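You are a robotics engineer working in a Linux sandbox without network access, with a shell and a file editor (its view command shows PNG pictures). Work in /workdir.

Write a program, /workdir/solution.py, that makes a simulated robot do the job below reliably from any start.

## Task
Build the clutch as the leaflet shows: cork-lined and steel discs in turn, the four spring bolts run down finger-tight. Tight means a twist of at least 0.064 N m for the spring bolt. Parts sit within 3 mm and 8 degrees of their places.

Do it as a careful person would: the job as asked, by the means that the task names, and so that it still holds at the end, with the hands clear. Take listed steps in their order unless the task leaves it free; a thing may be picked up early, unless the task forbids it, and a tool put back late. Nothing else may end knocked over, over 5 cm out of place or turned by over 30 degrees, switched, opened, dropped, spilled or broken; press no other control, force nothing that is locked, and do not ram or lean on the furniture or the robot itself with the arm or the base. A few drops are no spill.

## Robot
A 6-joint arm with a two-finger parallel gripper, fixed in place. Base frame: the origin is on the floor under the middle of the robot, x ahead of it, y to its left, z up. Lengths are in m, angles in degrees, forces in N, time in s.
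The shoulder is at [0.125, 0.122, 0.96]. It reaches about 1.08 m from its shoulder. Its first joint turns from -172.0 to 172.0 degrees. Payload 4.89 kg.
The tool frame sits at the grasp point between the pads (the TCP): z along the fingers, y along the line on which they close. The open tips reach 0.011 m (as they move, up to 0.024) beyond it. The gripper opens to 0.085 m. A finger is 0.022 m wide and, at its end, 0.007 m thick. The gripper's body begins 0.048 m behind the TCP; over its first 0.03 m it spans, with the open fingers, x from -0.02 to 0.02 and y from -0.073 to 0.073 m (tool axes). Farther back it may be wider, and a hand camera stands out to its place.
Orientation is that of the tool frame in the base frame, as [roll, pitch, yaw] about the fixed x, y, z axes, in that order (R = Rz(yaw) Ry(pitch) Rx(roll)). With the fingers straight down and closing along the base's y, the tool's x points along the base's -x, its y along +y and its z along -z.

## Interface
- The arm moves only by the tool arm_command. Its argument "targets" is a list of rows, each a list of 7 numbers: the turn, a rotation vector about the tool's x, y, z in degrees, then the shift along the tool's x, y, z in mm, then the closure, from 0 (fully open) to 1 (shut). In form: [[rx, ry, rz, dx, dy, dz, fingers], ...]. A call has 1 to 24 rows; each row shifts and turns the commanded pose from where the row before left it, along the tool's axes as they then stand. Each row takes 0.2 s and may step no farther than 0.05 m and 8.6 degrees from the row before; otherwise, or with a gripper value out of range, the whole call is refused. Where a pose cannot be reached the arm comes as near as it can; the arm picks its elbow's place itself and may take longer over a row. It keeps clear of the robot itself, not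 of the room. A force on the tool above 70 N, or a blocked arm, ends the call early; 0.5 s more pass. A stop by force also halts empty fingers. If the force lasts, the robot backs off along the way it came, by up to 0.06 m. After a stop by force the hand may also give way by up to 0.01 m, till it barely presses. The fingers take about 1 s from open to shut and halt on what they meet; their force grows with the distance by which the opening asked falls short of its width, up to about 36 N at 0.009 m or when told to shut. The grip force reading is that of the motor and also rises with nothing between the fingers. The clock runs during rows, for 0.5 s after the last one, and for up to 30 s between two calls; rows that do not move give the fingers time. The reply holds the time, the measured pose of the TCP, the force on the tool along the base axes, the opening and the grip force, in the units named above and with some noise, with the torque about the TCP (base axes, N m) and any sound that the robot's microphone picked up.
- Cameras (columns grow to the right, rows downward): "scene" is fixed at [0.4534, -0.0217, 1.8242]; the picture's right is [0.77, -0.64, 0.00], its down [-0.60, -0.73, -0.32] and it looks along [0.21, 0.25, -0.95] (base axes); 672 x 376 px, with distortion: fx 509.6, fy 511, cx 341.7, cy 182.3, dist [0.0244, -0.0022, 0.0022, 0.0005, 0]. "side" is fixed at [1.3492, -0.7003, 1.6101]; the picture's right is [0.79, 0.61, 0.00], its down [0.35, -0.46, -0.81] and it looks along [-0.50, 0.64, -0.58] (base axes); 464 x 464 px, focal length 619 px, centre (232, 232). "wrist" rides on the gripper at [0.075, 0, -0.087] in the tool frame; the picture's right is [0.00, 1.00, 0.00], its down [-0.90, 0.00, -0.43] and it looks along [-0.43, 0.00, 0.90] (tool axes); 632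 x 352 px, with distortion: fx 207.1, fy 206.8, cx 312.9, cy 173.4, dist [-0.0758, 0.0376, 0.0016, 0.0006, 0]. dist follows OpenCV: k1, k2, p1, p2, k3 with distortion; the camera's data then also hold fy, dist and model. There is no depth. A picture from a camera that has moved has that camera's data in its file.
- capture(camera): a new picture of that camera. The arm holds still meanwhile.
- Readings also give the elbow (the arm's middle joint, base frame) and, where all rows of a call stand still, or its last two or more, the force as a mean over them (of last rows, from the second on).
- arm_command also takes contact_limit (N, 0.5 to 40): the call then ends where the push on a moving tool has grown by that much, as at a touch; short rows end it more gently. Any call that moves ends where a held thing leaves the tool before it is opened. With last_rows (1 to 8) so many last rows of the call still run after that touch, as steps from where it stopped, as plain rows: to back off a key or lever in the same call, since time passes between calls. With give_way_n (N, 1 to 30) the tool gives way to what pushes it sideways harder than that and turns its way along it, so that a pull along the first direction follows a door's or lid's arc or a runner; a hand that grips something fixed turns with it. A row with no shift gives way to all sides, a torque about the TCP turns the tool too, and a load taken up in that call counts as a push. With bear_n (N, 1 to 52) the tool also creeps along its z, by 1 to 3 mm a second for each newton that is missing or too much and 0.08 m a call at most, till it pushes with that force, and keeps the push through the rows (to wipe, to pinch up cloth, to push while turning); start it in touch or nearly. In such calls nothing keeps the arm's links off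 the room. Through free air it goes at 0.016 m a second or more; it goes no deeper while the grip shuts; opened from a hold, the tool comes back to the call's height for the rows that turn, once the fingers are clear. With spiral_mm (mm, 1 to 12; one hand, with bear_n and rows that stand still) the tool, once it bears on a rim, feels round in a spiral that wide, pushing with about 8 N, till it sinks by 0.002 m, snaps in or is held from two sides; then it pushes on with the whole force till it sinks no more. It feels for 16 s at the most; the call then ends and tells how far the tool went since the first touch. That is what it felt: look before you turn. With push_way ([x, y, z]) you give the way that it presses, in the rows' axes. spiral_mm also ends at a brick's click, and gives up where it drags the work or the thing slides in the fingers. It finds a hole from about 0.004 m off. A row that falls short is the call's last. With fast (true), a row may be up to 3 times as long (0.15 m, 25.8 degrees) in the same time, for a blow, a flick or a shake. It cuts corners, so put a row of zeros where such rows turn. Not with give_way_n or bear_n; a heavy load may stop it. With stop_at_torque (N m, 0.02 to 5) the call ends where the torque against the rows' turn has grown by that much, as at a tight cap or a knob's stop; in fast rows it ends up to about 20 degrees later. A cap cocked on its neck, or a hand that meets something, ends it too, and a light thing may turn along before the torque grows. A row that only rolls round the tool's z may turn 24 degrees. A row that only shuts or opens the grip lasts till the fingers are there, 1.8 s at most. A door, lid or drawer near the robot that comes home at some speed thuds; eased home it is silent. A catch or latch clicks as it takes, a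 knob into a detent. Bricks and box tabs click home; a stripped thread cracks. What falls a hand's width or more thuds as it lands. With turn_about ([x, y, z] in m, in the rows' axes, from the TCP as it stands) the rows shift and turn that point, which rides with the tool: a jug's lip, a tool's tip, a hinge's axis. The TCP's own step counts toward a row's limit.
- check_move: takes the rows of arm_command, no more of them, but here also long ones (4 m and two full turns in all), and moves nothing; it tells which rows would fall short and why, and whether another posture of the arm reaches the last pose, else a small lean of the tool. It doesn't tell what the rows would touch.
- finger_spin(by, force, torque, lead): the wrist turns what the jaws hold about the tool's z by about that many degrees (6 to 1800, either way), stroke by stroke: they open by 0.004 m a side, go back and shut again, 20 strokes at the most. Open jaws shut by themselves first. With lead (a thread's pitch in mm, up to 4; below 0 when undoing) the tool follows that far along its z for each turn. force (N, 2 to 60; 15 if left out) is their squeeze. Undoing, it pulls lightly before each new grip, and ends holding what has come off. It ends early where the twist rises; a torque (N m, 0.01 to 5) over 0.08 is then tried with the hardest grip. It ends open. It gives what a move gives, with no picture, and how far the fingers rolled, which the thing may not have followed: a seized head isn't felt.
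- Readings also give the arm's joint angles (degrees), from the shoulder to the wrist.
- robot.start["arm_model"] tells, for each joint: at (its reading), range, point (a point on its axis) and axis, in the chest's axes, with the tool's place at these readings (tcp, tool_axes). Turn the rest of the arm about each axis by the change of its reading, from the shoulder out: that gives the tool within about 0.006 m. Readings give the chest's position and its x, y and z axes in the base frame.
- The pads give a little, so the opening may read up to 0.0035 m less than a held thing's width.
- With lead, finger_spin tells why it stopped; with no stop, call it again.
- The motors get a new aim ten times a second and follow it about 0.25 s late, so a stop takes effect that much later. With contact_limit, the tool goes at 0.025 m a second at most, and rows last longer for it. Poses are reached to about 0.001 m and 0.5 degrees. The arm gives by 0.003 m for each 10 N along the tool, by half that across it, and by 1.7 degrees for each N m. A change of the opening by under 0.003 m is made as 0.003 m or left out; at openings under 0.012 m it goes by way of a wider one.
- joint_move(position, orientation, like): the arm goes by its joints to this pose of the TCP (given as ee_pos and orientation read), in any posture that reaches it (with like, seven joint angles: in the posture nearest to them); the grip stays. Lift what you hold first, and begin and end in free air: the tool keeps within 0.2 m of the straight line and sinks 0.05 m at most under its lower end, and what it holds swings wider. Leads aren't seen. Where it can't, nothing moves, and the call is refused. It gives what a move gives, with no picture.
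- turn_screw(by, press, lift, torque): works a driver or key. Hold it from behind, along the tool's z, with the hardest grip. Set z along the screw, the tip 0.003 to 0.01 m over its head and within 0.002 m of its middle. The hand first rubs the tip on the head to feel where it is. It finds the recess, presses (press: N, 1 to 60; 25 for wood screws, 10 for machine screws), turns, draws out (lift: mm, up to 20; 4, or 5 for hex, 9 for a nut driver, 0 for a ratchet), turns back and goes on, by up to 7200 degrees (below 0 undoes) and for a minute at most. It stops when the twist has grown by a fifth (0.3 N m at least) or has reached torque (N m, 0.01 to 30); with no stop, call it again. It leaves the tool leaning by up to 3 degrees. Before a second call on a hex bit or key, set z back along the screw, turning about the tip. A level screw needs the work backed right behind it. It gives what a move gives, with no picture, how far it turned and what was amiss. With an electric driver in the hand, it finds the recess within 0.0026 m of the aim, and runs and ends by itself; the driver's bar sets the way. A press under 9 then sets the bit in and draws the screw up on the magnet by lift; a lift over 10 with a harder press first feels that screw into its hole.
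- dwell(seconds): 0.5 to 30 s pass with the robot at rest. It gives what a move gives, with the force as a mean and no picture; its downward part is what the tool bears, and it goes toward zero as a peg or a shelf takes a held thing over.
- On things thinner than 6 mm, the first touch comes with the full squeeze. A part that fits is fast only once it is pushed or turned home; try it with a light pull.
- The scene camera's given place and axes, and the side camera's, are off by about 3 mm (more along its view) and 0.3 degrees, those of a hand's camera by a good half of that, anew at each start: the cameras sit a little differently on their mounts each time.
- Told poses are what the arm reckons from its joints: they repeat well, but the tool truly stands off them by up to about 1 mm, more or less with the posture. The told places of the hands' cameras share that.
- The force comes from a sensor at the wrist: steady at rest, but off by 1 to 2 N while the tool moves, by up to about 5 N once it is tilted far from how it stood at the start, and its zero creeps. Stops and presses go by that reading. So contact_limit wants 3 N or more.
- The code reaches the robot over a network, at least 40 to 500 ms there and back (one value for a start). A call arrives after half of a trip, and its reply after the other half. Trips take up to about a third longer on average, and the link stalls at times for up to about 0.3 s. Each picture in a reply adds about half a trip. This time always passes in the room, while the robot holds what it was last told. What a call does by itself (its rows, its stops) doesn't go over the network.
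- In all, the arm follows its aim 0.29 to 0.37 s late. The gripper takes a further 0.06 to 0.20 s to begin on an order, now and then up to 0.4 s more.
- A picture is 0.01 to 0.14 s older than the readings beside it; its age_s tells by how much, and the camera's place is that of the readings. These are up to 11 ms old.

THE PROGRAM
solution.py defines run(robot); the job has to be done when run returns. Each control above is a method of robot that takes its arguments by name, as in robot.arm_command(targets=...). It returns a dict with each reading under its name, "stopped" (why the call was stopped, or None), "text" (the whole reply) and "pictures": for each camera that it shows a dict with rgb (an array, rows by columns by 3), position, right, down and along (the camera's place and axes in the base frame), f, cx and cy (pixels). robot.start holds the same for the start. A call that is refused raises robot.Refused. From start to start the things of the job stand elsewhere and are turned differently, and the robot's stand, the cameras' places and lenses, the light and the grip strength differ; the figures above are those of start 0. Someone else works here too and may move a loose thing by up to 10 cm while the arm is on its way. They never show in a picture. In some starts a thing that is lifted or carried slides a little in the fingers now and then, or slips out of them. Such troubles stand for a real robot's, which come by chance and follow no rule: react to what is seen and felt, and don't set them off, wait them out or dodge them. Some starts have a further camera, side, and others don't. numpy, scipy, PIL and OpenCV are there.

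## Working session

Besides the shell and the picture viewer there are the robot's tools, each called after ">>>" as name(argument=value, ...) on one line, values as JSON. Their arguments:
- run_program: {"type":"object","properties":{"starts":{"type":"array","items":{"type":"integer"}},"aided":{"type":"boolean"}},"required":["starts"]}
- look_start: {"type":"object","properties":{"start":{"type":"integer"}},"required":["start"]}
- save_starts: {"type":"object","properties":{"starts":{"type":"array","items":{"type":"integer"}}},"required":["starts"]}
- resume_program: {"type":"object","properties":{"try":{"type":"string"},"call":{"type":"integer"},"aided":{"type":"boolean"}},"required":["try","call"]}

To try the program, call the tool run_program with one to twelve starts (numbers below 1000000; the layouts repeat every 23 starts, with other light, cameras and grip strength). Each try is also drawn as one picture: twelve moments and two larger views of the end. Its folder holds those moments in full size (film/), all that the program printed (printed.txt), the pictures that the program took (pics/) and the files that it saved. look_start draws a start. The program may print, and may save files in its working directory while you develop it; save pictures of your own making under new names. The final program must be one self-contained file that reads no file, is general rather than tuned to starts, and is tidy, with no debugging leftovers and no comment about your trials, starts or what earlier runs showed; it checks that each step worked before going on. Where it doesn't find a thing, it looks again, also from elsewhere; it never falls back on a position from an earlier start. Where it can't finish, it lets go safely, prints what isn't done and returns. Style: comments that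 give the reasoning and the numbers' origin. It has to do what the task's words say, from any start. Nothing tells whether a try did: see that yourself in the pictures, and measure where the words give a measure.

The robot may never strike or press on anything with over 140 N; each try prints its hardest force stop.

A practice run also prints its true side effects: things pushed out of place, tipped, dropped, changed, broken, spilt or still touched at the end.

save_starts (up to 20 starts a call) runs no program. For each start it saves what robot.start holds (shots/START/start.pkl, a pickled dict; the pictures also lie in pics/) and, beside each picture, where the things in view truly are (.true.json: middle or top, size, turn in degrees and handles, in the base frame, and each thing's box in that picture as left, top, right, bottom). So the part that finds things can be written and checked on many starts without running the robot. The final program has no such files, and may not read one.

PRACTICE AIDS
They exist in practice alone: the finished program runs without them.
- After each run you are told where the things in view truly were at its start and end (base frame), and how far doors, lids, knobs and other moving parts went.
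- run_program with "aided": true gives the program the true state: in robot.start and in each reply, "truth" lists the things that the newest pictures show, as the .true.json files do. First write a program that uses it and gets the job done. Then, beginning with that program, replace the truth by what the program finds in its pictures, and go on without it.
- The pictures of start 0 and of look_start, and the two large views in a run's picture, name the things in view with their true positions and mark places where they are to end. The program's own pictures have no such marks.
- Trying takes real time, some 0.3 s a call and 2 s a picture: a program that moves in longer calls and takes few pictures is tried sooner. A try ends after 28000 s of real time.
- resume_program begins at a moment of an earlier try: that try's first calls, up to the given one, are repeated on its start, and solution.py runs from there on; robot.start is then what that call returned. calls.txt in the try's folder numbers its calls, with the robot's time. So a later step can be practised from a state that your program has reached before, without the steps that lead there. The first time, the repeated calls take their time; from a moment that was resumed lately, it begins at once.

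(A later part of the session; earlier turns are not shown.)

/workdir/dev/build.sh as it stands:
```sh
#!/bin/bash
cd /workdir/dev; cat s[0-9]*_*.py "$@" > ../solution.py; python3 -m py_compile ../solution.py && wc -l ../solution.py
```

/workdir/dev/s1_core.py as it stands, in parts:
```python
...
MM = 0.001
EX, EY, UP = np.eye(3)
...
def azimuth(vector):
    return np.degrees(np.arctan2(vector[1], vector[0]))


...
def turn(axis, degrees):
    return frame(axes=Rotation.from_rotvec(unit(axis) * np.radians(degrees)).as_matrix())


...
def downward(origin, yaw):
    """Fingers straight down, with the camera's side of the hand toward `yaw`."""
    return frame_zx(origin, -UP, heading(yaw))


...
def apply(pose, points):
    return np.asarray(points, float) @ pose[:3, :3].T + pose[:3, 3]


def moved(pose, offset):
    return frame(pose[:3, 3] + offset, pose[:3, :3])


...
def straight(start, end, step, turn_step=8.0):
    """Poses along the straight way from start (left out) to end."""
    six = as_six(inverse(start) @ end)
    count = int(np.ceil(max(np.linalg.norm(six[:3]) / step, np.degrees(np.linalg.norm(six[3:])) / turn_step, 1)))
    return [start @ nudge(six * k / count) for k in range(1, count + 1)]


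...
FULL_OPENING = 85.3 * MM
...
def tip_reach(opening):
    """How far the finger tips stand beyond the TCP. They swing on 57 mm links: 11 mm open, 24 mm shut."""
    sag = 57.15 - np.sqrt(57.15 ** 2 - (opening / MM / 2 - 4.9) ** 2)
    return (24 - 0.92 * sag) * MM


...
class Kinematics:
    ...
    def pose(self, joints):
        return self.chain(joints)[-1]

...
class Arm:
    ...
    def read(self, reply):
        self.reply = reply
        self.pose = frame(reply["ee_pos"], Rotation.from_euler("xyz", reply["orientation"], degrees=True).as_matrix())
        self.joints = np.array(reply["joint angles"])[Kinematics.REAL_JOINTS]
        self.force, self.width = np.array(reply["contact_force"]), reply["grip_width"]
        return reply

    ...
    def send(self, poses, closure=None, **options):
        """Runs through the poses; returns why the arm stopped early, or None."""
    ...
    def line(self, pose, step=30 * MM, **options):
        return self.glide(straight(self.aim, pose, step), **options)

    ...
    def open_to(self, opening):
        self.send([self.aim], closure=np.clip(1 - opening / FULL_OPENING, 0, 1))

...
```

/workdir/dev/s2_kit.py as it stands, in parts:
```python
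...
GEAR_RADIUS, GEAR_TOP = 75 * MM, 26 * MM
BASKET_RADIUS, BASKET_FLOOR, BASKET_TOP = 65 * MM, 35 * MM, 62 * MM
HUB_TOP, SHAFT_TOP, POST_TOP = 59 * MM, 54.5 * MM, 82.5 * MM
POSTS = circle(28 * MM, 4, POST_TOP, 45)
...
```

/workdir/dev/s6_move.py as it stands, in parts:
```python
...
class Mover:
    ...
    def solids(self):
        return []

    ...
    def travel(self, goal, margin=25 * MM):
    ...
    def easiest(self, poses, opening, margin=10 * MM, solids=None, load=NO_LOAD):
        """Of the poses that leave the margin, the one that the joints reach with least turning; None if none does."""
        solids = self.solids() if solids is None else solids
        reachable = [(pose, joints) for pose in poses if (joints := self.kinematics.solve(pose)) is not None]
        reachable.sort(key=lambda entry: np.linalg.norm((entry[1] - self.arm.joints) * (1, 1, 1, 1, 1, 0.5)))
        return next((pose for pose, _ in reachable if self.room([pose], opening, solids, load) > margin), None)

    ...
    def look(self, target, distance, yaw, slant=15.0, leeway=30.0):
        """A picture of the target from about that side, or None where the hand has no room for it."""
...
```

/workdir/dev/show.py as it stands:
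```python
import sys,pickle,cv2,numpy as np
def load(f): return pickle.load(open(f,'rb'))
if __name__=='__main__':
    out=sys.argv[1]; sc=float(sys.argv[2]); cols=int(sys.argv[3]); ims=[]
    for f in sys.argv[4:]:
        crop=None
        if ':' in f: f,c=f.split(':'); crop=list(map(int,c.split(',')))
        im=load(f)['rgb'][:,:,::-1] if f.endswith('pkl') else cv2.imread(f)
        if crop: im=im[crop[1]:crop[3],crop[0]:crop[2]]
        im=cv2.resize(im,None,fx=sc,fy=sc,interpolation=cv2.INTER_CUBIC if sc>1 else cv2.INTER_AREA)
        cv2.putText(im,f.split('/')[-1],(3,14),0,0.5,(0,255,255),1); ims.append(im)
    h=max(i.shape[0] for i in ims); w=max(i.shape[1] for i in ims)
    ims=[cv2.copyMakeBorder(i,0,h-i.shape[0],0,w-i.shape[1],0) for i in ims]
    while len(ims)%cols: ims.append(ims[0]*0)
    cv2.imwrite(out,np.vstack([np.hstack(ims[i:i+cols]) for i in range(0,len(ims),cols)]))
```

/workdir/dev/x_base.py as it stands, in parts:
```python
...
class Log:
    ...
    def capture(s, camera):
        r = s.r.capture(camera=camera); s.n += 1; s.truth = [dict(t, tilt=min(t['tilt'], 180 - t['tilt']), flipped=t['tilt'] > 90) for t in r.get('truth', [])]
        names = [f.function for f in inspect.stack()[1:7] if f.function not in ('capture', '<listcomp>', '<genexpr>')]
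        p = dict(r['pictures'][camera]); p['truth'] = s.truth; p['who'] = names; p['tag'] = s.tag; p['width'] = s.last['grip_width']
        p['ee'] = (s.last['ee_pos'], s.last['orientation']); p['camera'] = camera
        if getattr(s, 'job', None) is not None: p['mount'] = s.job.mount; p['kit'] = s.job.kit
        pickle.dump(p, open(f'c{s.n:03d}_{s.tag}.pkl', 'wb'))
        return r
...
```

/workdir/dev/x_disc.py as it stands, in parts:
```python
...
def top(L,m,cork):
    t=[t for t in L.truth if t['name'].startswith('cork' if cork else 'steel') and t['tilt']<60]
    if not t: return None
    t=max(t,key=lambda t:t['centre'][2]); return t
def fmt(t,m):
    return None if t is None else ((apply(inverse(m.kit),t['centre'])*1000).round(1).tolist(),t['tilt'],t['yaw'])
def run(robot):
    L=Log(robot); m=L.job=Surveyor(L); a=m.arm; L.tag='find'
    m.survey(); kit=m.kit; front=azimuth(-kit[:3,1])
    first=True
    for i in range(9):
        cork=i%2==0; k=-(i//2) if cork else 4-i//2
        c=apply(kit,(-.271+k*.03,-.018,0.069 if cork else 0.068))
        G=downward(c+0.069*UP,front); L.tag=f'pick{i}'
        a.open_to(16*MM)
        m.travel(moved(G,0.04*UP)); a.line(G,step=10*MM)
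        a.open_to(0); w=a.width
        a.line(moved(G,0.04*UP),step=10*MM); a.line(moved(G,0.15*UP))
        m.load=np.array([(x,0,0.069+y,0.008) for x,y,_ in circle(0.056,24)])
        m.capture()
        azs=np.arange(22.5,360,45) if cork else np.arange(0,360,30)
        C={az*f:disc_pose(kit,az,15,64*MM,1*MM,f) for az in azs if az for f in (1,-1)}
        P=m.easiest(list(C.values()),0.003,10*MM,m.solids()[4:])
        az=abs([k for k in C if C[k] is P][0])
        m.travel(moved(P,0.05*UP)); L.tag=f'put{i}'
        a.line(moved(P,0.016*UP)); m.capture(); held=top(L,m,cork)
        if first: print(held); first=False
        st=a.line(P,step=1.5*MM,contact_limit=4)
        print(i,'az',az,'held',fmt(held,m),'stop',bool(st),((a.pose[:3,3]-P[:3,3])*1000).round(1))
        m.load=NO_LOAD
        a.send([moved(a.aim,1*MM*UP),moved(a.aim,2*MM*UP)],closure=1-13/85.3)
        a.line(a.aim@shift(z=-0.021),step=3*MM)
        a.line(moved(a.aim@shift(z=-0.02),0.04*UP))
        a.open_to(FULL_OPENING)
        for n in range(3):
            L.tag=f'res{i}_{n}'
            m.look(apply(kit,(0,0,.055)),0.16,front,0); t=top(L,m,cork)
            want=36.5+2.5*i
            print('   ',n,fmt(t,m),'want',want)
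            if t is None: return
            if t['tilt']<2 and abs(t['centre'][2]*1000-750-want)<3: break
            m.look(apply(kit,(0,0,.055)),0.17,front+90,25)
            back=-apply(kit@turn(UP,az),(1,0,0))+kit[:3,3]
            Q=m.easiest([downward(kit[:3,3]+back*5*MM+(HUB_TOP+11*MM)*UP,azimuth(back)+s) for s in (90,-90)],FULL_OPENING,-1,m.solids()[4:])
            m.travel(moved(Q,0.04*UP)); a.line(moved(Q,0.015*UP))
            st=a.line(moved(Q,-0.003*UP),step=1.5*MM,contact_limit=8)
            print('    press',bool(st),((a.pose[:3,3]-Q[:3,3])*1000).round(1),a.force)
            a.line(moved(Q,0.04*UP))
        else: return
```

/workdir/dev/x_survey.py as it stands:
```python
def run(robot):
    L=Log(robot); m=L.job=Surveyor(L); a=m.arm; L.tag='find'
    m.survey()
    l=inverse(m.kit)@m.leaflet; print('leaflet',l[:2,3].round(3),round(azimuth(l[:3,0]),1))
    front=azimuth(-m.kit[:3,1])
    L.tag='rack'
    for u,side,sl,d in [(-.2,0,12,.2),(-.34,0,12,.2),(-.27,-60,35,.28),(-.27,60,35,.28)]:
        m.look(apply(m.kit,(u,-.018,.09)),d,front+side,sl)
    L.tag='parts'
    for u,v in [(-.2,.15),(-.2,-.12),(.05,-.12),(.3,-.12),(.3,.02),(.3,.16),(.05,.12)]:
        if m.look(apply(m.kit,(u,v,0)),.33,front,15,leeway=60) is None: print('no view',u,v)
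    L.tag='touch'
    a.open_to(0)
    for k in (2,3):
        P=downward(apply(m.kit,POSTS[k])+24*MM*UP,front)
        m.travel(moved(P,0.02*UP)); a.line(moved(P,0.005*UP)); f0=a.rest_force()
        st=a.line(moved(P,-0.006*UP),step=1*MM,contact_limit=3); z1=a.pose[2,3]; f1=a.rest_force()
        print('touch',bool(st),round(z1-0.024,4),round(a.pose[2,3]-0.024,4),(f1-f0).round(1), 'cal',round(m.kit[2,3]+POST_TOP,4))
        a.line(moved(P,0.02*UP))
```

View /workdir/v/a.png

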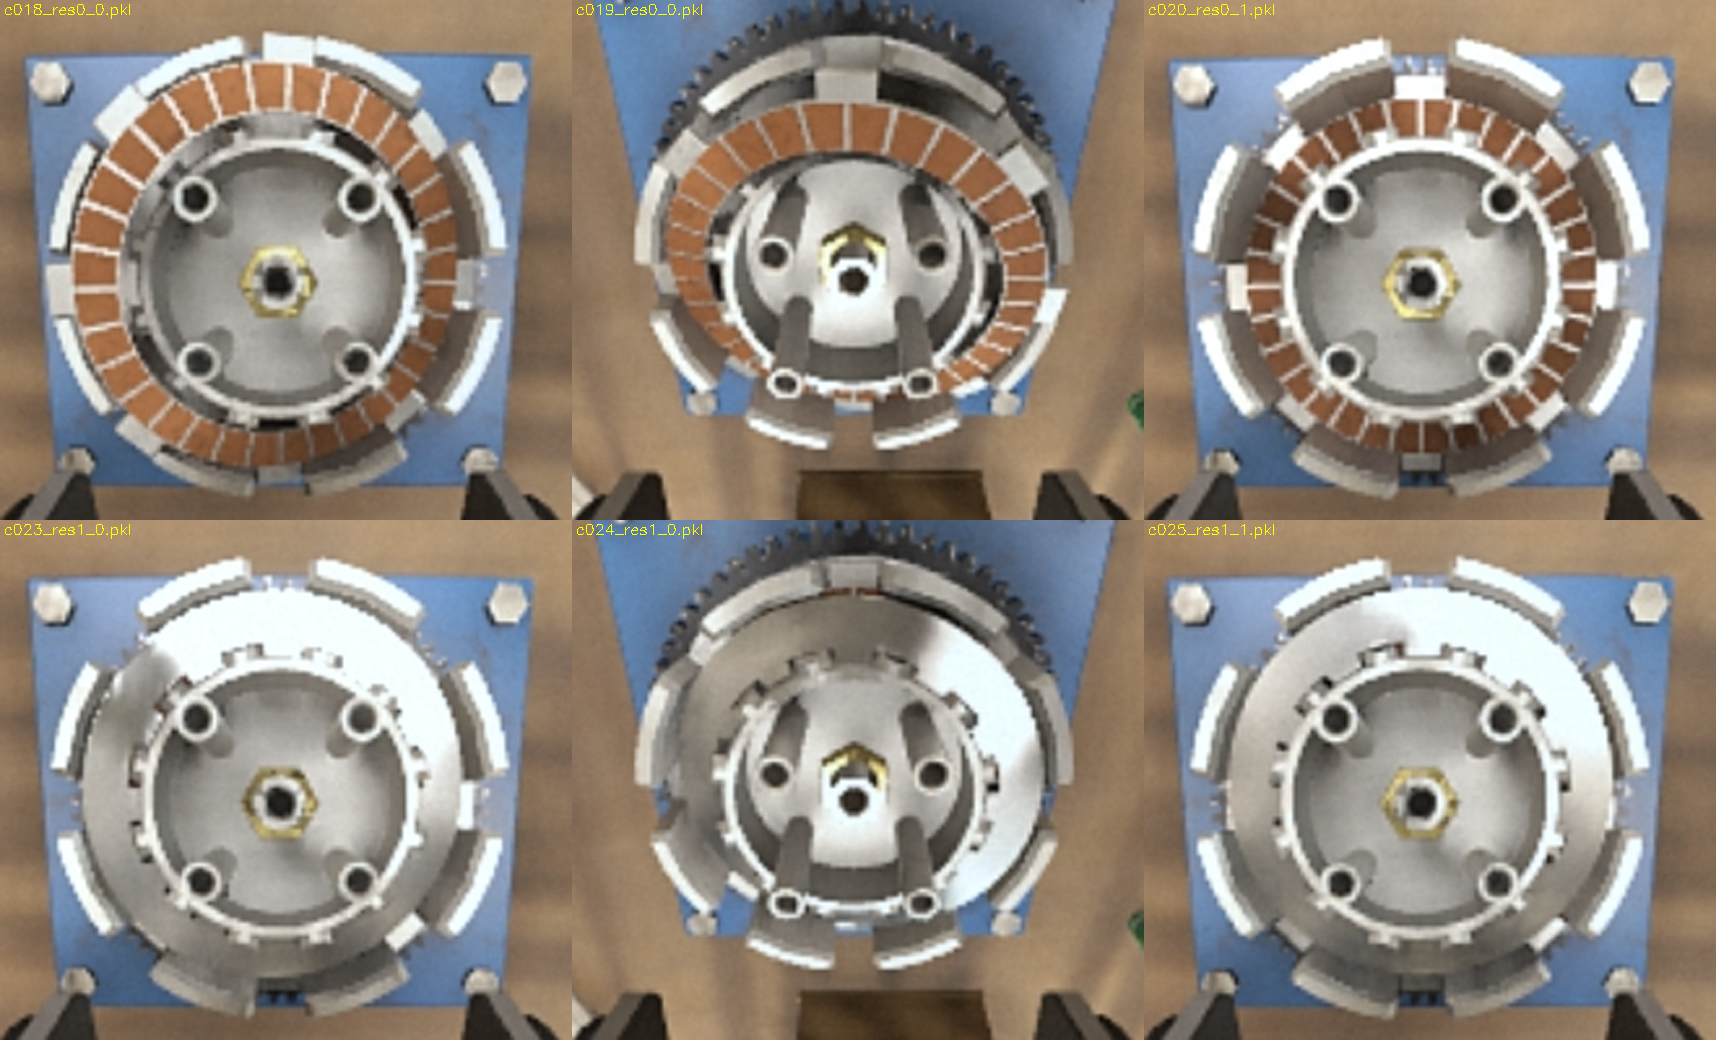

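```bash
cd /workdir/dev; python3 - <<'E'
s=open('x_disc.py').read()
i=s.index("            back=-apply")
s=s[:i]+'''            back=kit[:3,3]-apply(kit@turn(UP,az),(1,0,0))
            w=18*MM; a.open_to(w)
            Q=m.easiest([downward(kit[:3,3]+back*(54*MM+w/2)+(HUB_TOP+tip_reach(w))*UP,azimuth(back)+s) for s in (90,-90)],w,-1,m.solids()[4:])
            m.travel(moved(Q,0.04*UP)); a.line(moved(Q,0.02*UP))
            st=a.send(straight(a.aim,moved(Q,0.002*UP),2*MM)+straight(moved(Q,0.002*UP),moved(Q,-0.007*UP+1.5*MM*back),1.2*MM),contact_limit=12)
            print('    press',bool(st),((a.pose[:3,3]-Q[:3,3])*1000).round(1),a.force)
            a.line(moved(a.aim,0.04*UP)); a.open_to(FULL_OPENING)
        else: return
'''
s=s.replace("if first: print(held); first=False","pass")
open('x_disc.py','w').write(s)
E
./build.sh x_base.py x_disc.py
```

```text
776 ../solution.py
```

>>> run_program(starts=[0,6], aided=true)

```text
start 0: the program ran to its end; ended at 161 s after 85 calls; force stops 0; side effects: none; picture: runs/012_start0/film.png
truly, at the start (base frame, m): cork-lined disc middle [0.392, 0.463, 0.819], turned 45.0 degrees; steel disc middle [0.499, 0.357, 0.818], turned 135.0 degrees; cork-lined disc middle [0.414, 0.442, 0.819], turned 45.0 degrees; steel disc middle [0.52, 0.336, 0.818], turned 135.0 degrees; cork-lined disc middle [0.435, 0.421, 0.819], turned 45.0 degrees; steel disc middle [0.541, 0.315, 0.818], turned 135.0 degrees; cork-lined disc middle [0.456, 0.4, 0.819], turned 45.0 degrees; steel disc middle [0.562, 0.294, 0.818], turned -45.0 degrees; cork-lined disc middle [0.477, 0.378, 0.819], turned 45.0 degrees; push piece middle [0.927, -0.165, 0.765], turned 24.0 degrees; release bearing middle [0.869,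 -0.216, 0.754], turned 91.0 degrees; pressure plate middle [0.851, 0.079, 0.76], turned -44.0 degrees; clutch spring middle [0.921, 0.137, 0.763], turned 102.0 degrees; clutch spring middle [0.887, -0.118, 0.763], turned -145.0 degrees; clutch spring middle [0.518, 0.161, 0.763], turned 2.0 degrees; clutch spring middle [0.983, -0.128, 0.763], turned -7.0 degrees
truly, at the end (base frame, m): 
cal 8 0.098 [ 0.1  1.2 -1.9 -2.8  3.8 -1.2] [0.6819 0.2008 0.7502] -45.04
0 az 157.5 held ([-1.5, 0.2, 78.8], 15, 89.0) stop True [1.3 0.4 1.4]
    0 ([-1.5, 1.6, 56.8], 20, 89.0) want 36.5
    press False [ 0.5 -0.5 -6.9] [-0.4  0.   0.4]
    1 ([-0.8, 0.9, 35.8], 0, 90.0) want 36.5
1 az 150 held ([-1.5, 0.2, 79.8], 15, 105.0) stop False [ 0.8  0.1 -0.5]
    0 ([-0.8, 0.9, 49.8], 12, 105.0) want 39.0
    press True [0.1 0.1 1.4] [-0.2  0.1 -0.5]
    1 None want 39.0

start 6: the program ran to its end; ended at 456 s after 221 calls; force stops 0; side effects: none; picture: runs/012_start6/film.png
truly, at the start (base frame, m): cork-lined disc middle [0.817, 0.032, 0.819], turned -45.0 degrees; steel disc middle [0.711, -0.075, 0.818], turned 45.0 degrees; cork-lined disc middle [0.795, 0.01, 0.819], turned -45.0 degrees; steel disc middle [0.689, -0.096, 0.818], turned 45.0 degrees; cork-lined disc middle [0.774, -0.011, 0.819], turned -45.0 degrees; steel disc middle [0.668, -0.117, 0.818], turned 45.0 degrees; cork-lined disc middle [0.753, -0.032, 0.819], turned -45.0 degrees; steel disc middle [0.647, -0.138, 0.818], turned -135.0 degrees; cork-lined disc middle [0.732, -0.053, 0.819], turned -45.0 degrees; push piece middle [0.358, -0.328, 0.765], turned -141.0 degrees; release bearing middle [0.381, -0.402, 0.754], turned 104.0 degrees; pressure plate middle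 [0.476, -0.453, 0.76], turned 49.0 degrees; clutch spring middle [0.619, -0.016, 0.763], turned 50.0 degrees; clutch spring middle [0.527, -0.124, 0.763], turned -159.0 degrees; clutch spring middle [0.282, -0.289, 0.763], turned 85.0 degrees; clutch spring middle [0.24, -0.345, 0.763], turned 84.0 degrees
truly, at the end (base frame, m): cork-lined disc middle [0.555, -0.258, 0.806], turned 90.0 degrees; steel disc middle [0.555, -0.259, 0.804], turned 75.0 degrees; cork-lined disc middle [0.555, -0.258, 0.801], turned 90.0 degrees; steel disc middle [0.555, -0.259, 0.799], turned 76.0 degrees; cork-lined disc middle [0.555, -0.258, 0.796], turned 90.0 degrees; steel disc middle [0.555, -0.259, 0.793], turned 76.0 degrees; cork-lined disc middle [0.555, -0.259, 0.791], turned 90.0 degrees; steel disc middle [0.555, -0.258, 0.788], turned 75.0 degrees; cork-lined disc middle [0.555, -0.258, 0.786], turned 90.0 degrees; push piece middle [0.358, -0.328, 0.765], turned -141.0 degrees; release bearing middle [0.381, -0.402, 0.754], turned 104.0 degrees; pressure plate middle [0.476, -0.453, 0.76], turned 49.0 degrees; clutch spring middle [0.619, -0.016, 0.763], turned 50.0 degrees; clutch spring middle [0.527, -0.124, 0.763], turned -159.0 degrees; clutch spring middle [0.282, -0.289, 0.763], turned 85.0 degrees; clutch spring middle [0.24, -0.345, 0.763], turned 84.0 degrees
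cal 8 0.151 [-1.7 -0.4  0.1 -1.2  4.8 -0.5] [ 0.5549 -0.2581  0.7501] -134.99
0 az 202.5 held ([-2.2, 2.1, 79.9], 15, 91.0) stop True [ 0.1 -0.3  6.3]
    0 ([-2.2, -0.7, 60.9], 20, 91.0) want 36.5
    press False [ 0.  -1.  -6.8] [0.3 0.2 0.3]
    1 ([-0.1, 0.0, 35.9], 0, 90.0) want 36.5
1 az 210 held ([-2.2, 0.7, 78.9], 15, 75.0) stop True [-0.9 -0.6  5.9]
    0 ([-0.1, 0.0, 37.9], 0, 75.0) want 39.0
2 az 202.5 held ([-2.2, 2.1, 79.9], 15, 90.0) stop True [-0.1  0.5  8.7]
    0 ([-2.2, -0.7, 63.9], 20, 91.0) want 41.5
    press False [-0.6 -1.  -6.2] [ 0.  -0.1  0.4]
    1 ([0.6, 0.7, 40.9], 0, 90.0) want 41.5
3 az 210 held ([-2.2, 2.1, 79.9], 15, 75.0) stop True [-0.6 -0.1  4.5]
    0 ([0.6, 0.7, 42.9], 0, 76.0) want 44.0
4 az 202.5 held ([-2.2, 2.1, 79.9], 15, 91.0) stop True [-0.5 -0.2  7.6]
    0 ([-0.1, 0.0, 45.9], 0, 90.0) want 46.5
5 az 210 held ([-2.2, 2.1, 79.9], 15, 75.0) stop True [-0.1  0.2  3.4]
    0 ([0.6, 0.7, 48.9], 0, 76.0) want 49.0
6 az 202.5 held ([-0.8, 2.1, 79.9], 15, 91.0) stop True [-0.6  1.1  1.2]
    0 ([-0.1, 0.0, 50.9], 0, 90.0) want 51.5
7 az 210 held ([-2.2, 2.1, 79.9], 15, 75.0) stop True [-0.3 -0.4  5.2]
    0 ([0.6, 0.7, 53.9], 0, 75.0) want 54.0
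8 az 202.5 held ([-2.2, 2.1, 79.9], 15, 90.0) stop True [-1.5  0.3  3.2]
    0 ([-0.1, 0.0, 55.9], 0, 90.0) want 56.5
```

```bash
cd /workdir; R=runs/012_start0; tail -7 $R/calls.log | cut -c1-330; tail -4 $R/calls.log | sed 's/.*chest axes//' | cut -c1-500;  python3 dev/show.py v/a.png 1 2 $(ls $R/c*.pkl | tail -3) $R/film/11*.png
```

```text
146.2 res1_0 arm_command {} rows 1 | time: 146.2; ee_pos: [0.6684, 0.2146, 0.8889]; orientation: [180.0, 11.4, -45.0]; contact_force: [0.1, 0.2, -0.6]; mean force: [0.17, 0.17, -0.52]; wrist_torque: [-0.02, 0.03, 0.0]; grip_width: 0.0176; grip_force: 0.0; joint angles: [4.1, 29.8, 0.0, 89.1, 111.4, 81.4, -131.4]; elbow: [0.27, 0
151.1 res1_0 arm_command {} rows 21 | time: 151.1; ee_pos: [0.6979, 0.1406, 0.8729]; orientation: [179.9, 0.1, -164.9]; contact_force: [-0.2, -0.3, 0.3]; wrist_torque: [0.06, -0.02, 0.02]; grip_width: 0.0176; grip_force: 0.0; joint angles: [0.5, 29.7, 0.0, 93.4, 123.2, 89.9, -14.5]; elbow: [0.2711, 0.0089, 1.3289]; joints allow 
152.1 res1_0 arm_command {} rows 1 | time: 152.1; ee_pos: [0.6981, 0.1405, 0.8528]; orientation: [179.9, 0.1, -164.9]; contact_force: [-0.4, 0.0, 0.2]; wrist_torque: [0.01, -0.06, 0.01]; grip_width: 0.0176; grip_force: 0.1; joint angles: [0.5, 31.3, 0.0, 94.4, 125.7, 89.9, -14.5]; elbow: [0.2811, 0.009, 1.323]; joints allow a tu
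155.6 res1_0 arm_command {'contact_limit': 12} rows 17 | time: 155.6; ee_pos: [0.6983, 0.1401, 0.8345]; orientation: [179.9, 0.1, -164.9]; contact_force: [-0.2, 0.1, -0.5]; wrist_torque: [-0.01, -0.01, -0.01]; grip_width: 0.0176; grip_force: 0.0; joint angles: [0.5, 32.8, 0.0, 95.1, 127.9, 89.9, -14.6]; elbow: [0.2902, 0.009, 1.
156.7 res1_0 arm_command {} rows 2 | time: 156.7; ee_pos: [0.6986, 0.1402, 0.8753]; orientation: [179.9, 0.1, -164.9]; contact_force: [0.3, 0.1, -0.7]; wrist_torque: [0.01, 0.04, -0.01]; grip_width: 0.0176; grip_force: 0.1; joint angles: [0.5, 29.6, 0.0, 93.2, 122.9, 89.9, -14.6]; elbow: [0.27, 0.0091, 1.3301]; joints allow a tu
158.7 res1_0 arm_command {} rows 1 | time: 158.7; ee_pos: [0.6987, 0.1402, 0.8751]; orientation: [179.9, 0.1, -164.9]; contact_force: [0.2, 0.1, -0.5]; mean force: [0.28, 0.15, -0.63]; wrist_torque: [0.0, 0.04, -0.01]; grip_width: 0.0848; grip_force: 0.1; joint angles: [0.5, 29.6, 0.0, 93.2, 122.9, 89.9, -14.6]; elbow: [0.2701, 
161.2 res1_1 arm_command {} rows 9 | time: 161.2; ee_pos: [0.7193, 0.238, 0.8632]; orientation: [179.8, -13.8, -135.1]; contact_force: [0.5, -0.1, 0.2]; wrist_torque: [0.03, 0.08, 0.02]; grip_width: 0.0848; grip_force: 0.0; joint angles: [11.4, 42.0, 0.0, 71.6, 102.0, 97.4, -32.7]; elbow: [0.3378, 0.0631, 1.2761]; joints allow a
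: [[1.0, 0.0, 0.0], [0.0, 1.0, 0.0], [0.0, 0.0, 1.0]]; stopped in row 15: the force on the tool changed by as much as was asked; the commanded pose now lies on the row's line, as far along as the tool got
: [[1.0, 0.0, 0.0], [0.0, 1.0, 0.0], [0.0, 0.0, 1.0]]
: [[1.0, 0.0, 0.0], [0.0, 1.0, 0.0], [0.0, 0.0, 1.0]]
: [[1.0, 0.0, 0.0], [0.0, 1.0, 0.0], [0.0, 0.0, 1.0]]
```

View /workdir/v/a.png

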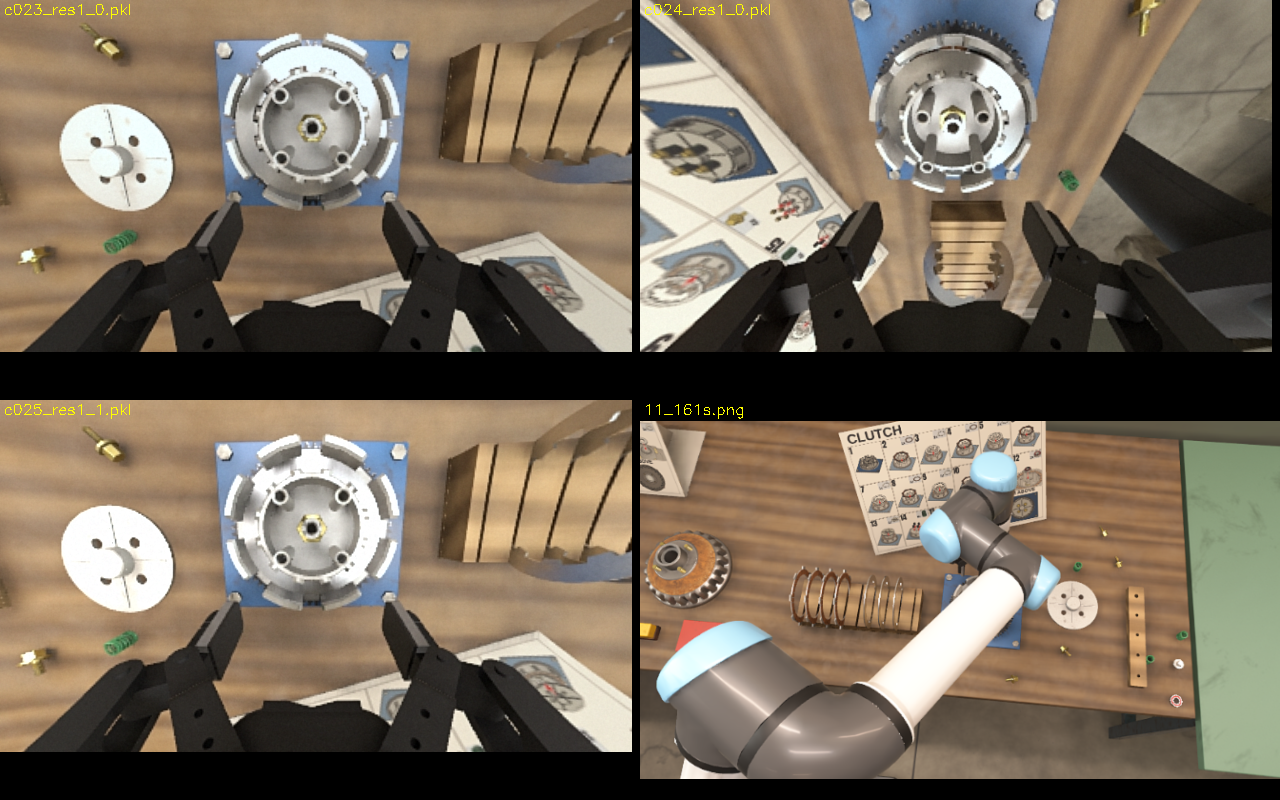

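```bash
cd /workdir/dev
sed -i 's/65 \* MM, 35 \* MM, 62 \* MM/65 * MM, 34.5 * MM, 61.5 * MM/; s/59 \* MM, 54.5 \* MM/58.5 * MM, 54.5 * MM/' s2_kit.py
python3 - <<'E'
s=open('x_disc.py').read()
s=s.replace("    first=True\n","""    L.tag='rack'
    for u,side,sl,d in [(-.2,0,12,.2),(-.34,0,12,.2),(-.27,0,45,.2)]:
        m.look(apply(m.kit,(u,-.018,.09)),d,front+side,sl)
    L.tag='parts'
    for u,v,sl in [(-.15,-.08,12),(.1,-.08,12),(.33,-.1,12),(.33,.1,30),(.1,.12,12),(-.15,.12,12)]:
        if m.look(apply(m.kit,(u,v,0)),.33,front,sl,leeway=60) is None: print('no view',u,v)
""")
s=s.replace("m.capture(); held=top(L,m,cork)","m.capture('scene'); m.capture(); held=top(L,m,cork)")
s=s.replace("""        print(i,'az',az,'held',fmt(held,m),'stop',bool(st),((a.pose[:3,3]-P[:3,3])*1000).round(1))""",
"""        print('\\n',i,az,w==a.width or (w,a.width),fmt(held,m),round((a.pose[2,3]-P[2,3])*1000),end=' ',file=out)
        if a.width<1*MM: print('LOST at',i); return""")
s=s.replace("print('   ',n,fmt(t,m),'want',want)","good=t is None or (t['tilt']<2 and abs(t['centre'][2]*1000-750-want)<2); print('ok' if t and good else fmt(t,m),end=' ',file=out)")
s=s.replace("            if t is None: return\n            if t['tilt']<2 and abs(t['centre'][2]*1000-750-want)<3: break\n","            if good: break\n")
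s=s.replace("print('    press',bool(st),((a.pose[:3,3]-Q[:3,3])*1000).round(1),a.force)","print('press',round((a.pose[2,3]-Q[2,3])*1000),end=' ',file=out)")
s=s.replace("        else: return\n","        else: print('STUCK at',i); return\n")
s=s.replace("def run(robot):\n","def run(robot):\n    out=open('out.txt','w',buffering=1)\n    try: go(robot,out)\n    finally: out.close()\ndef go(robot,out):\n")
s=s.replace("want=36.5+2.5*i","want=36+2.5*i")
open('x_disc.py','w').write(s)
E
./build.sh x_base.py x_disc.py
```

```text
785 ../solution.py
```

>>> run_program(starts=[1,2,5,11,12,14,20,21], aided=true)

```text
start 1: the program ran to its end; ended at 233 s after 123 calls; force stops 0; side effects: none; picture: runs/013_start1/film.png
truly, at the start (base frame, m): cork-lined disc middle [0.428, 0.499, 0.819], turned 45.0 degrees; steel disc middle [0.534, 0.392, 0.818], turned 135.0 degrees; cork-lined disc middle [0.449, 0.477, 0.819], turned 45.0 degrees; steel disc middle [0.555, 0.371, 0.818], turned 135.0 degrees; cork-lined disc middle [0.47, 0.456, 0.819], turned 45.0 degrees; steel disc middle [0.576, 0.35, 0.818], turned 135.0 degrees; cork-lined disc middle [0.491, 0.435, 0.819], turned 45.0 degrees; steel disc middle [0.597, 0.329, 0.818], turned -45.0 degrees; cork-lined disc middle [0.513, 0.414, 0.819], turned 45.0 degrees; push piece middle [0.928, -0.133, 0.765], turned -14.0 degrees; release bearing middle [0.878, 0.191, 0.754], turned 70.0 degrees; pressure plate middle [0.928, 0.101, 0.76], turned -37.0 degrees; clutch spring middle [0.629, 0.11, 0.763], turned 142.0 degrees; clutch spring middle [1.067, 0.113, 0.763], turned -43.0 degrees; clutch spring middle [0.701, 0.1, 0.763], turned -44.0 degrees; clutch spring middle [0.748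, -0.019, 0.763], turned 109.0 degrees
truly, at the end (base frame, m): cork-lined disc middle [0.428, 0.499, 0.819], turned 45.0 degrees; steel disc middle [0.534, 0.392, 0.818], turned 135.0 degrees; cork-lined disc middle [0.449, 0.477, 0.819], turned 45.0 degrees; steel disc middle [0.555, 0.371, 0.818], turned 135.0 degrees; cork-lined disc middle [0.47, 0.456, 0.819], turned 45.0 degrees; steel disc middle [0.576, 0.35, 0.818], turned 135.0 degrees; cork-lined disc middle [0.491, 0.435, 0.819], turned 45.0 degrees; steel disc middle [0.718, 0.237, 0.8], turned 103.0 degrees; cork-lined disc middle [0.718, 0.237, 0.786], turned 90.0 degrees; push piece middle [0.928, -0.133, 0.765], turned -14.0 degrees; release bearing middle [0.878, 0.191, 0.754], turned 70.0 degrees; pressure plate middle [0.928, 0.101, 0.76], turned -37.0 degrees; clutch spring middle [0.629, 0.11, 0.763], turned 142.0 degrees; clutch spring middle [1.067, 0.113, 0.763], turned -43.0 degrees; clutch spring middle [0.701, 0.1, 0.763], turned -44.0 degrees; clutch spring middle [0.748, -0.019, 0.763], turned 109.0 degrees
cal 8 0.153 [ 1.4  0.3 -1.  -5.   5.5 -1. ] [0.7171 0.2377 0.7499] -44.92
STUCK at 1

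start 2: the program ran to its end; ended at 225 s after 125 calls; force stops 0; side effects: none; picture: runs/013_start2/film.png
truly, at the start (base frame, m): cork-lined disc middle [0.817, -0.11, 0.819], turned -45.0 degrees; steel disc middle [0.711, -0.216, 0.818], turned 45.0 degrees; cork-lined disc middle [0.795, -0.131, 0.819], turned -45.0 degrees; steel disc middle [0.689, -0.237, 0.818], turned 45.0 degrees; cork-lined disc middle [0.774, -0.152, 0.819], turned -45.0 degrees; steel disc middle [0.668, -0.258, 0.818], turned 45.0 degrees; cork-lined disc middle [0.753, -0.173, 0.819], turned -45.0 degrees; steel disc middle [0.647, -0.279, 0.818], turned -135.0 degrees; cork-lined disc middle [0.732, -0.194, 0.819], turned -45.0 degrees; push piece middle [0.48, -0.745, 0.765], turned -115.0 degrees; release bearing middle [0.449, -0.311, 0.754], turned -101.0 degrees; pressure plate middle [0.394, -0.549, 0.76], turned 23.0 degrees; clutch spring middle [0.277, -0.459, 0.763], turned -169.0 degrees; clutch spring middle [0.381, -0.751, 0.763], turned -118.0 degrees; clutch spring middle [0.386, -0.347, 0.763], turned 95.0 degrees; clutch spring middle [0.142, -0.563, 0.763], turned -161.0 degrees
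truly, at the end (base frame, m): cork-lined disc middle [0.817, -0.11, 0.819], turned -45.0 degrees; steel disc middle [0.711, -0.216, 0.818], turned 45.0 degrees; cork-lined disc middle [0.795, -0.131, 0.819], turned -45.0 degrees; steel disc middle [0.689, -0.237, 0.818], turned 45.0 degrees; cork-lined disc middle [0.774, -0.152, 0.819], turned -45.0 degrees; steel disc middle [0.668, -0.258, 0.818], turned 45.0 degrees; cork-lined disc middle [0.753, -0.173, 0.819], turned -45.0 degrees; steel disc middle [0.555, -0.399, 0.799], turned 46.0 degrees; cork-lined disc middle [0.555, -0.399, 0.786], turned 90.0 degrees; push piece middle [0.48, -0.745, 0.765], turned -115.0 degrees; release bearing middle [0.449, -0.311, 0.754], turned -101.0 degrees; pressure plate middle [0.394, -0.549, 0.76], turned 23.0 degrees; clutch spring middle [0.277, -0.459, 0.763], turned -169.0 degrees; clutch spring middle [0.381, -0.751, 0.763], turned -118.0 degrees; clutch spring middle [0.386, -0.347, 0.763], turned 95.0 degrees; clutch spring middle [0.142, -0.563, 0.763], turned -161.0 degrees
cal 8 0.152 [ 1.5 -1.4 -2.8  0.3 -2.4  1.5] [ 0.5552 -0.3994  0.7507] -135.35
STUCK at 1

start 5: the program ran to its end; ended at 451 s after 229 calls; force stops 0; side effects: none; picture: runs/013_start5/film.png
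truly, at the start (base frame, m): cork-lined disc middle [0.392, 0.605, 0.819], turned 45.0 degrees; steel disc middle [0.499, 0.498, 0.818], turned 135.0 degrees; cork-lined disc middle [0.414, 0.583, 0.819], turned 45.0 degrees; steel disc middle [0.52, 0.477, 0.818], turned 135.0 degrees; cork-lined disc middle [0.435, 0.562, 0.819], turned 45.0 degrees; steel disc middle [0.541, 0.456, 0.818], turned 135.0 degrees; cork-lined disc middle [0.456, 0.541, 0.819], turned 45.0 degrees; steel disc middle [0.562, 0.435, 0.818], turned -45.0 degrees; cork-lined disc middle [0.477, 0.52, 0.819], turned 45.0 degrees; push piece middle [0.865, 0.275, 0.765], turned -136.0 degrees; release bearing middle [0.73, 0.451, 0.754], turned -164.0 degrees; pressure plate middle [0.824, 0.174, 0.76], turned 135.0 degrees; clutch spring middle [0.864, -0.062, 0.763], turned -16.0 degrees; clutch spring middle [0.581, 0.237, 0.763], turned 117.0 degrees; clutch spring middle [1.048, 0.172, 0.763], turned 56.0 degrees; clutch spring middle [0.664, 0.16, 0.763], turned 75.0 degrees
truly, at the end (base frame, m): cork-lined disc middle [0.683, 0.343, 0.806], turned 90.0 degrees; steel disc middle [0.682, 0.343, 0.804], turned 105.0 degrees; cork-lined disc middle [0.682, 0.342, 0.801], turned 90.0 degrees; steel disc middle [0.683, 0.343, 0.799], turned 106.0 degrees; cork-lined disc middle [0.683, 0.343, 0.796], turned 90.0 degrees; steel disc middle [0.682, 0.343, 0.793], turned 105.0 degrees; cork-lined disc middle [0.682, 0.343, 0.791], turned 90.0 degrees; steel disc middle [0.682, 0.343, 0.788], turned 106.0 degrees; cork-lined disc middle [0.682, 0.343, 0.786], turned 90.0 degrees; push piece middle [0.865, 0.275, 0.765], turned -136.0 degrees; release bearing middle [0.73, 0.451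, 0.754], turned -164.0 degrees; pressure plate middle [0.824, 0.174, 0.76], turned 135.0 degrees; clutch spring middle [0.864, -0.062, 0.763], turned -16.0 degrees; clutch spring middle [0.581, 0.237, 0.763], turned 117.0 degrees; clutch spring middle [1.048, 0.172, 0.763], turned 56.0 degrees; clutch spring middle [0.664, 0.16, 0.763], turned 75.0 degrees
cal 8 0.131 [ 1.3  0.3  0.  -0.   8.4  2.7] [0.6828 0.3428 0.7505] -45.06

start 11: the program ran to its end; ended at 383 s after 191 calls; force stops 0; side effects: none; picture: runs/013_start11/film.png
truly, at the start (base frame, m): cork-lined disc middle [0.357, 0.499, 0.819], turned 45.0 degrees; steel disc middle [0.463, 0.392, 0.818], turned 135.0 degrees; cork-lined disc middle [0.378, 0.477, 0.819], turned 45.0 degrees; steel disc middle [0.484, 0.371, 0.818], turned 135.0 degrees; cork-lined disc middle [0.4, 0.456, 0.819], turned 45.0 degrees; steel disc middle [0.506, 0.35, 0.818], turned 135.0 degrees; cork-lined disc middle [0.421, 0.435, 0.819], turned 45.0 degrees; steel disc middle [0.527, 0.329, 0.818], turned -45.0 degrees; cork-lined disc middle [0.442, 0.414, 0.819], turned 45.0 degrees; push piece middle [0.737, 0.286, 0.76], turned 159.0 degrees; release bearing middle [0.926, -0.094, 0.754], turned 51.0 degrees; pressure plate middle [0.821, 0.164, 0.76], turned -124.0 degrees; clutch spring middle [0.881, 0.054, 0.763], turned 141.0 degrees; clutch spring middle [1.045, 0.034, 0.763], turned -71.0 degrees; clutch spring middle [0.793, 0.029, 0.763], turned -129.0 degrees; clutch spring middle [0.839, 0.005, 0.763], turned 9.0 degrees
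truly, at the end (base frame, m): cork-lined disc middle [0.357, 0.499, 0.819], turned 45.0 degrees; steel disc middle [0.463, 0.392, 0.818], turned 135.0 degrees; cork-lined disc middle [0.378, 0.477, 0.819], turned 45.0 degrees; steel disc middle [0.484, 0.371, 0.818], turned 135.0 degrees; cork-lined disc middle [0.649, 0.231, 0.813], turned 84.0 degrees; steel disc middle [0.647, 0.237, 0.793], turned 105.0 degrees; cork-lined disc middle [0.647, 0.237, 0.791], turned 90.0 degrees; steel disc middle [0.647, 0.237, 0.788], turned 105.0 degrees; cork-lined disc middle [0.648, 0.237, 0.786], turned 90.0 degrees; push piece middle [0.737, 0.286, 0.76], turned 159.0 degrees; release bearing middle [0.926, -0.094, 0.754], turned 51.0 degrees; pressure plate middle [0.821, 0.164, 0.76], turned -124.0 degrees; clutch spring middle [0.881, 0.054, 0.763], turned 141.0 degrees; clutch spring middle [1.045, 0.034, 0.763], turned -71.0 degrees; clutch spring middle [0.793, 0.029, 0.763], turned -129.0 degrees; clutch spring middle [0.839, 0.005, 0.763], turned 9.0 degrees
cal 8 0.125 [ 0.9  0.8 -1.8 -5.4  3.4 -0.2] [0.6472 0.2371 0.75  ] -44.96
STUCK at 4

start 12: the program ran to its end; ended at 395 s after 224 calls; force stops 0; side effects: none; picture: runs/013_start12/film.png
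truly, at the start (base frame, m): cork-lined disc middle [0.357, 0.428, 0.819], turned 45.0 degrees; steel disc middle [0.463, 0.322, 0.818], turned 135.0 degrees; cork-lined disc middle [0.378, 0.407, 0.819], turned 45.0 degrees; steel disc middle [0.484, 0.3, 0.818], turned 135.0 degrees; cork-lined disc middle [0.4, 0.385, 0.819], turned 45.0 degrees; steel disc middle [0.506, 0.279, 0.818], turned 135.0 degrees; cork-lined disc middle [0.421, 0.364, 0.819], turned 45.0 degrees; steel disc middle [0.527, 0.258, 0.818], turned -45.0 degrees; cork-lined disc middle [0.442, 0.343, 0.819], turned 45.0 degrees; push piece middle [0.73, 0.248, 0.765], turned 51.0 degrees; release bearing middle [0.553, 0.232, 0.754], turned 1.0 degrees; pressure plate middle [0.815, 0.07, 0.76], turned 67.0 degrees; clutch spring middle [0.538, 0.078, 0.763], turned -14.0 degrees; clutch spring middle [0.949, 0.06, 0.763], turned -111.0 degrees; clutch spring middle [0.7, 0.293, 0.763], turned -143.0 degrees; clutch spring middle [0.726, -0.097, 0.763], turned -160.0 degrees
truly, at the end (base frame, m): 
cal 8 0.089 [-0.7 -1.1  0.1 -3.4  1.6 -0.9] [0.6464 0.1664 0.7501] -44.85

start 14: the program ran to its end; ended at 396 s after 229 calls; force stops 0; side effects: none; picture: runs/013_start14/film.png
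truly, at the start (base frame, m): cork-lined disc middle [0.357, 0.499, 0.819], turned 45.0 degrees; steel disc middle [0.463, 0.392, 0.818], turned 135.0 degrees; cork-lined disc middle [0.378, 0.477, 0.819], turned 45.0 degrees; steel disc middle [0.484, 0.371, 0.818], turned 135.0 degrees; cork-lined disc middle [0.4, 0.456, 0.819], turned 45.0 degrees; steel disc middle [0.506, 0.35, 0.818], turned 135.0 degrees; cork-lined disc middle [0.421, 0.435, 0.819], turned 45.0 degrees; steel disc middle [0.527, 0.329, 0.818], turned -45.0 degrees; cork-lined disc middle [0.442, 0.414, 0.819], turned 45.0 degrees; push piece middle [0.751, 0.257, 0.765], turned 136.0 degrees; release bearing middle [0.769, 0.126, 0.754], turned 25.0 degrees; pressure plate middle [0.972, 0.143, 0.76], turned 153.0 degrees; clutch spring middle [0.951, -0.024, 0.763], turned -103.0 degrees; clutch spring middle [0.487, 0.198, 0.763], turned 102.0 degrees; clutch spring middle [0.929, -0.065, 0.763], turned -128.0 degrees; clutch spring middle [0.576, 0.109, 0.763], turned -131.0 degrees
truly, at the end (base frame, m): 
cal 8 0.108 [ 1.2 -1.2  1.2 -4.4  6.1  1.8] [0.6472 0.2366 0.7509] -45.08

start 20: the program ran to its end; ended at 233 s after 134 calls; force stops 0; side effects: none; picture: runs/013_start20/film.png
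truly, at the start (base frame, m): cork-lined disc middle [0.392, 0.675, 0.819], turned 45.0 degrees; steel disc middle [0.499, 0.569, 0.818], turned 135.0 degrees; cork-lined disc middle [0.414, 0.654, 0.819], turned 45.0 degrees; steel disc middle [0.52, 0.548, 0.818], turned 135.0 degrees; cork-lined disc middle [0.435, 0.633, 0.819], turned 45.0 degrees; steel disc middle [0.541, 0.527, 0.818], turned 135.0 degrees; cork-lined disc middle [0.456, 0.612, 0.819], turned 45.0 degrees; steel disc middle [0.562, 0.506, 0.818], turned -45.0 degrees; cork-lined disc middle [0.477, 0.59, 0.819], turned 45.0 degrees; push piece middle [0.804, 0.468, 0.765], turned -174.0 degrees; release bearing middle [0.833, 0.385, 0.754], turned -103.0 degrees; pressure plate middle [0.885, 0.233, 0.76], turned 77.0 degrees; clutch spring middle [0.619, 0.262, 0.763], turned 158.0 degrees; clutch spring middle [0.584, 0.289, 0.763], turned 87.0 degrees; clutch spring middle [0.876, -0.008, 0.763], turned -157.0 degrees; clutch spring middle [0.555, 0.381, 0.763], turned 170.0 degrees
truly, at the end (base frame, m): 
cal 8 0.18 [ 0.6  0.9 -0.1 -3.1  2.7 -2. ] [0.6819 0.4132 0.7509] -45.02
no view 0.1 0.12
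LOST at 3

start 21: the program ran to its end; ended at 149 s after 90 calls; force stops 0; side effects: none; picture: runs/013_start21/film.png
truly, at the start (base frame, m): cork-lined disc middle [0.392, 0.605, 0.819], turned 45.0 degrees; steel disc middle [0.499, 0.498, 0.818], turned 135.0 degrees; cork-lined disc middle [0.414, 0.583, 0.819], turned 45.0 degrees; steel disc middle [0.52, 0.477, 0.818], turned 135.0 degrees; cork-lined disc middle [0.435, 0.562, 0.819], turned 45.0 degrees; steel disc middle [0.541, 0.456, 0.818], turned 135.0 degrees; cork-lined disc middle [0.456, 0.541, 0.819], turned 45.0 degrees; steel disc middle [0.562, 0.435, 0.818], turned -45.0 degrees; cork-lined disc middle [0.477, 0.52, 0.819], turned 45.0 degrees; push piece middle [0.92, 0.146, 0.765], turned 82.0 degrees; release bearing middle [0.872, 0.23, 0.754], turned 15.0 degrees; pressure plate middle [1.041, 0.305, 0.76], turned 164.0 degrees; clutch spring middle [1.066, 0.123, 0.763], turned 16.0 degrees; clutch spring middle [0.546, 0.289, 0.763], turned -23.0 degrees; clutch spring middle [0.96, 0.037, 0.763], turned 18.0 degrees; clutch spring middle [0.719, 0.184, 0.763], turned -8.0 degrees
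truly, at the end (base frame, m): 
cal 8 0.13 [ 1.   0.7  5.8 -5.   6.9  0.6] [0.6823 0.3434 0.7501] -45.09
LOST at 1
```

```bash
cd /workdir; for r in runs/013*; do echo; echo $r; cat $r/out.txt | tr -d '(),[]'; done
```

```text
runs/013_start1

 0 157.5 True -1.7 -1.3 79.1 15 89.0 8 -0.3 0.1 57.1 19 89.0 press -7 ok 
 1 150 True -1.0 -0.6 80.1 15 105.0 4 1.1 0.1 50.1 11 106.0 press -7 1.1 0.1 50.1 12 103.0 press -6 1.1 0.1 50.1 12 103.0 press -6 
runs/013_start11

 0 157.5 True -4.4 1.2 80.0 15 88.0 9 -1.5 1.2 66.0 20 90.0 press -7 None 
 1 150 True None 1 None 
 2 157.5 True None 5 -0.1 -0.2 52.0 11 90.0 press -6 None 
 3 150 True None 3 ok 
 4 157.5 0.0032 0.0036 -5.8 4.0 79.0 15 87.0 1 5.5 -3.1 63.0 4 84.0 press 7 5.5 -3.1 63.0 4 84.0 press 7 5.5 -3.1 63.0 4 84.0 press 7 
runs/013_start12

 0 157.5 True -2.1 -1.3 79.9 15 89.0 6 -0.7 1.5 64.9 19 90.0 press -7 ok 
 1 120 True -1.4 0.8 79.9 15 75.0 6 None 
 2 157.5 True None 0 None 
 3 120 True None 1 None 
 4 157.5 True None 0 None 
 5 120 True None 3 None 
 6 157.5 True None 3 None 
 7 120 True None 2 ok 
 8 157.5 True -2.1 0.1 79.9 15 89.0 7 None 
runs/013_start14

 0 157.5 True -1.8 -1.3 79.1 15 89.0 4 -1.8 0.1 56.1 19 89.0 press -7 ok 
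 1 150 True -1.8 -1.3 79.1 16 105.0 2 None 
 2 157.5 True None 6 None 
 3 150 True None 1 ok 
 4 157.5 True -1.8 -1.3 79.1 15 89.0 7 None 
 5 150 True None 3 ok 
 6 157.5 True -1.8 -1.3 79.1 15 89.0 4 ok 
 7 150 True -0.4 -1.3 79.1 15 105.0 1 None 
 8 157.5 0.0032 0.0036 None 1 None 
runs/013_start2

 0 202.5 True -2.3 3.1 79.3 15 91.0 6 -1.5 -0.4 60.3 20 92.0 press -7 ok 
 1 180 True -2.2 -2.5 79.3 16 45.0 8 -0.1 -0.4 49.3 11 44.0 press -7 -0.1 -0.4 48.3 11 46.0 press -7 -0.1 -0.4 48.3 11 46.0 press -7 
runs/013_start20

 0 157.5 True -1.2 -0.1 79.1 15 89.0 4 -1.2 1.3 58.1 20 89.0 press -7 None 
 1 150 True None 1 -0.5 0.6 49.1 11 104.0 press -6 None 
 2 157.5 True None 1 None 
 3 150 0.002 0.0 None 0 
runs/013_start21

 0 157.5 True -2.8 -0.5 79.9 15 89.0 8 -1.4 0.9 64.9 20 90.0 press -6 None 
 1 150 0.0021 0.0 None 0 
runs/013_start5

 0 157.5 True -1.4 -1.2 79.5 15 89.0 0 -2.1 0.9 56.5 20 89.0 press -7 None 
 1 150 True None 1 None 
 2 157.5 True None 0 None 
 3 150 True None 3 None 
 4 157.5 True None 0 None 
 5 150 True None 4 None 
 6 157.5 True None 3 ok 
 7 150 True -0.7 -3.3 80.5 15 105.0 2 ok 
 8 157.5 0.0032 0.0036 -0.7 -1.9 78.5 15 89.0 1 ok 
```

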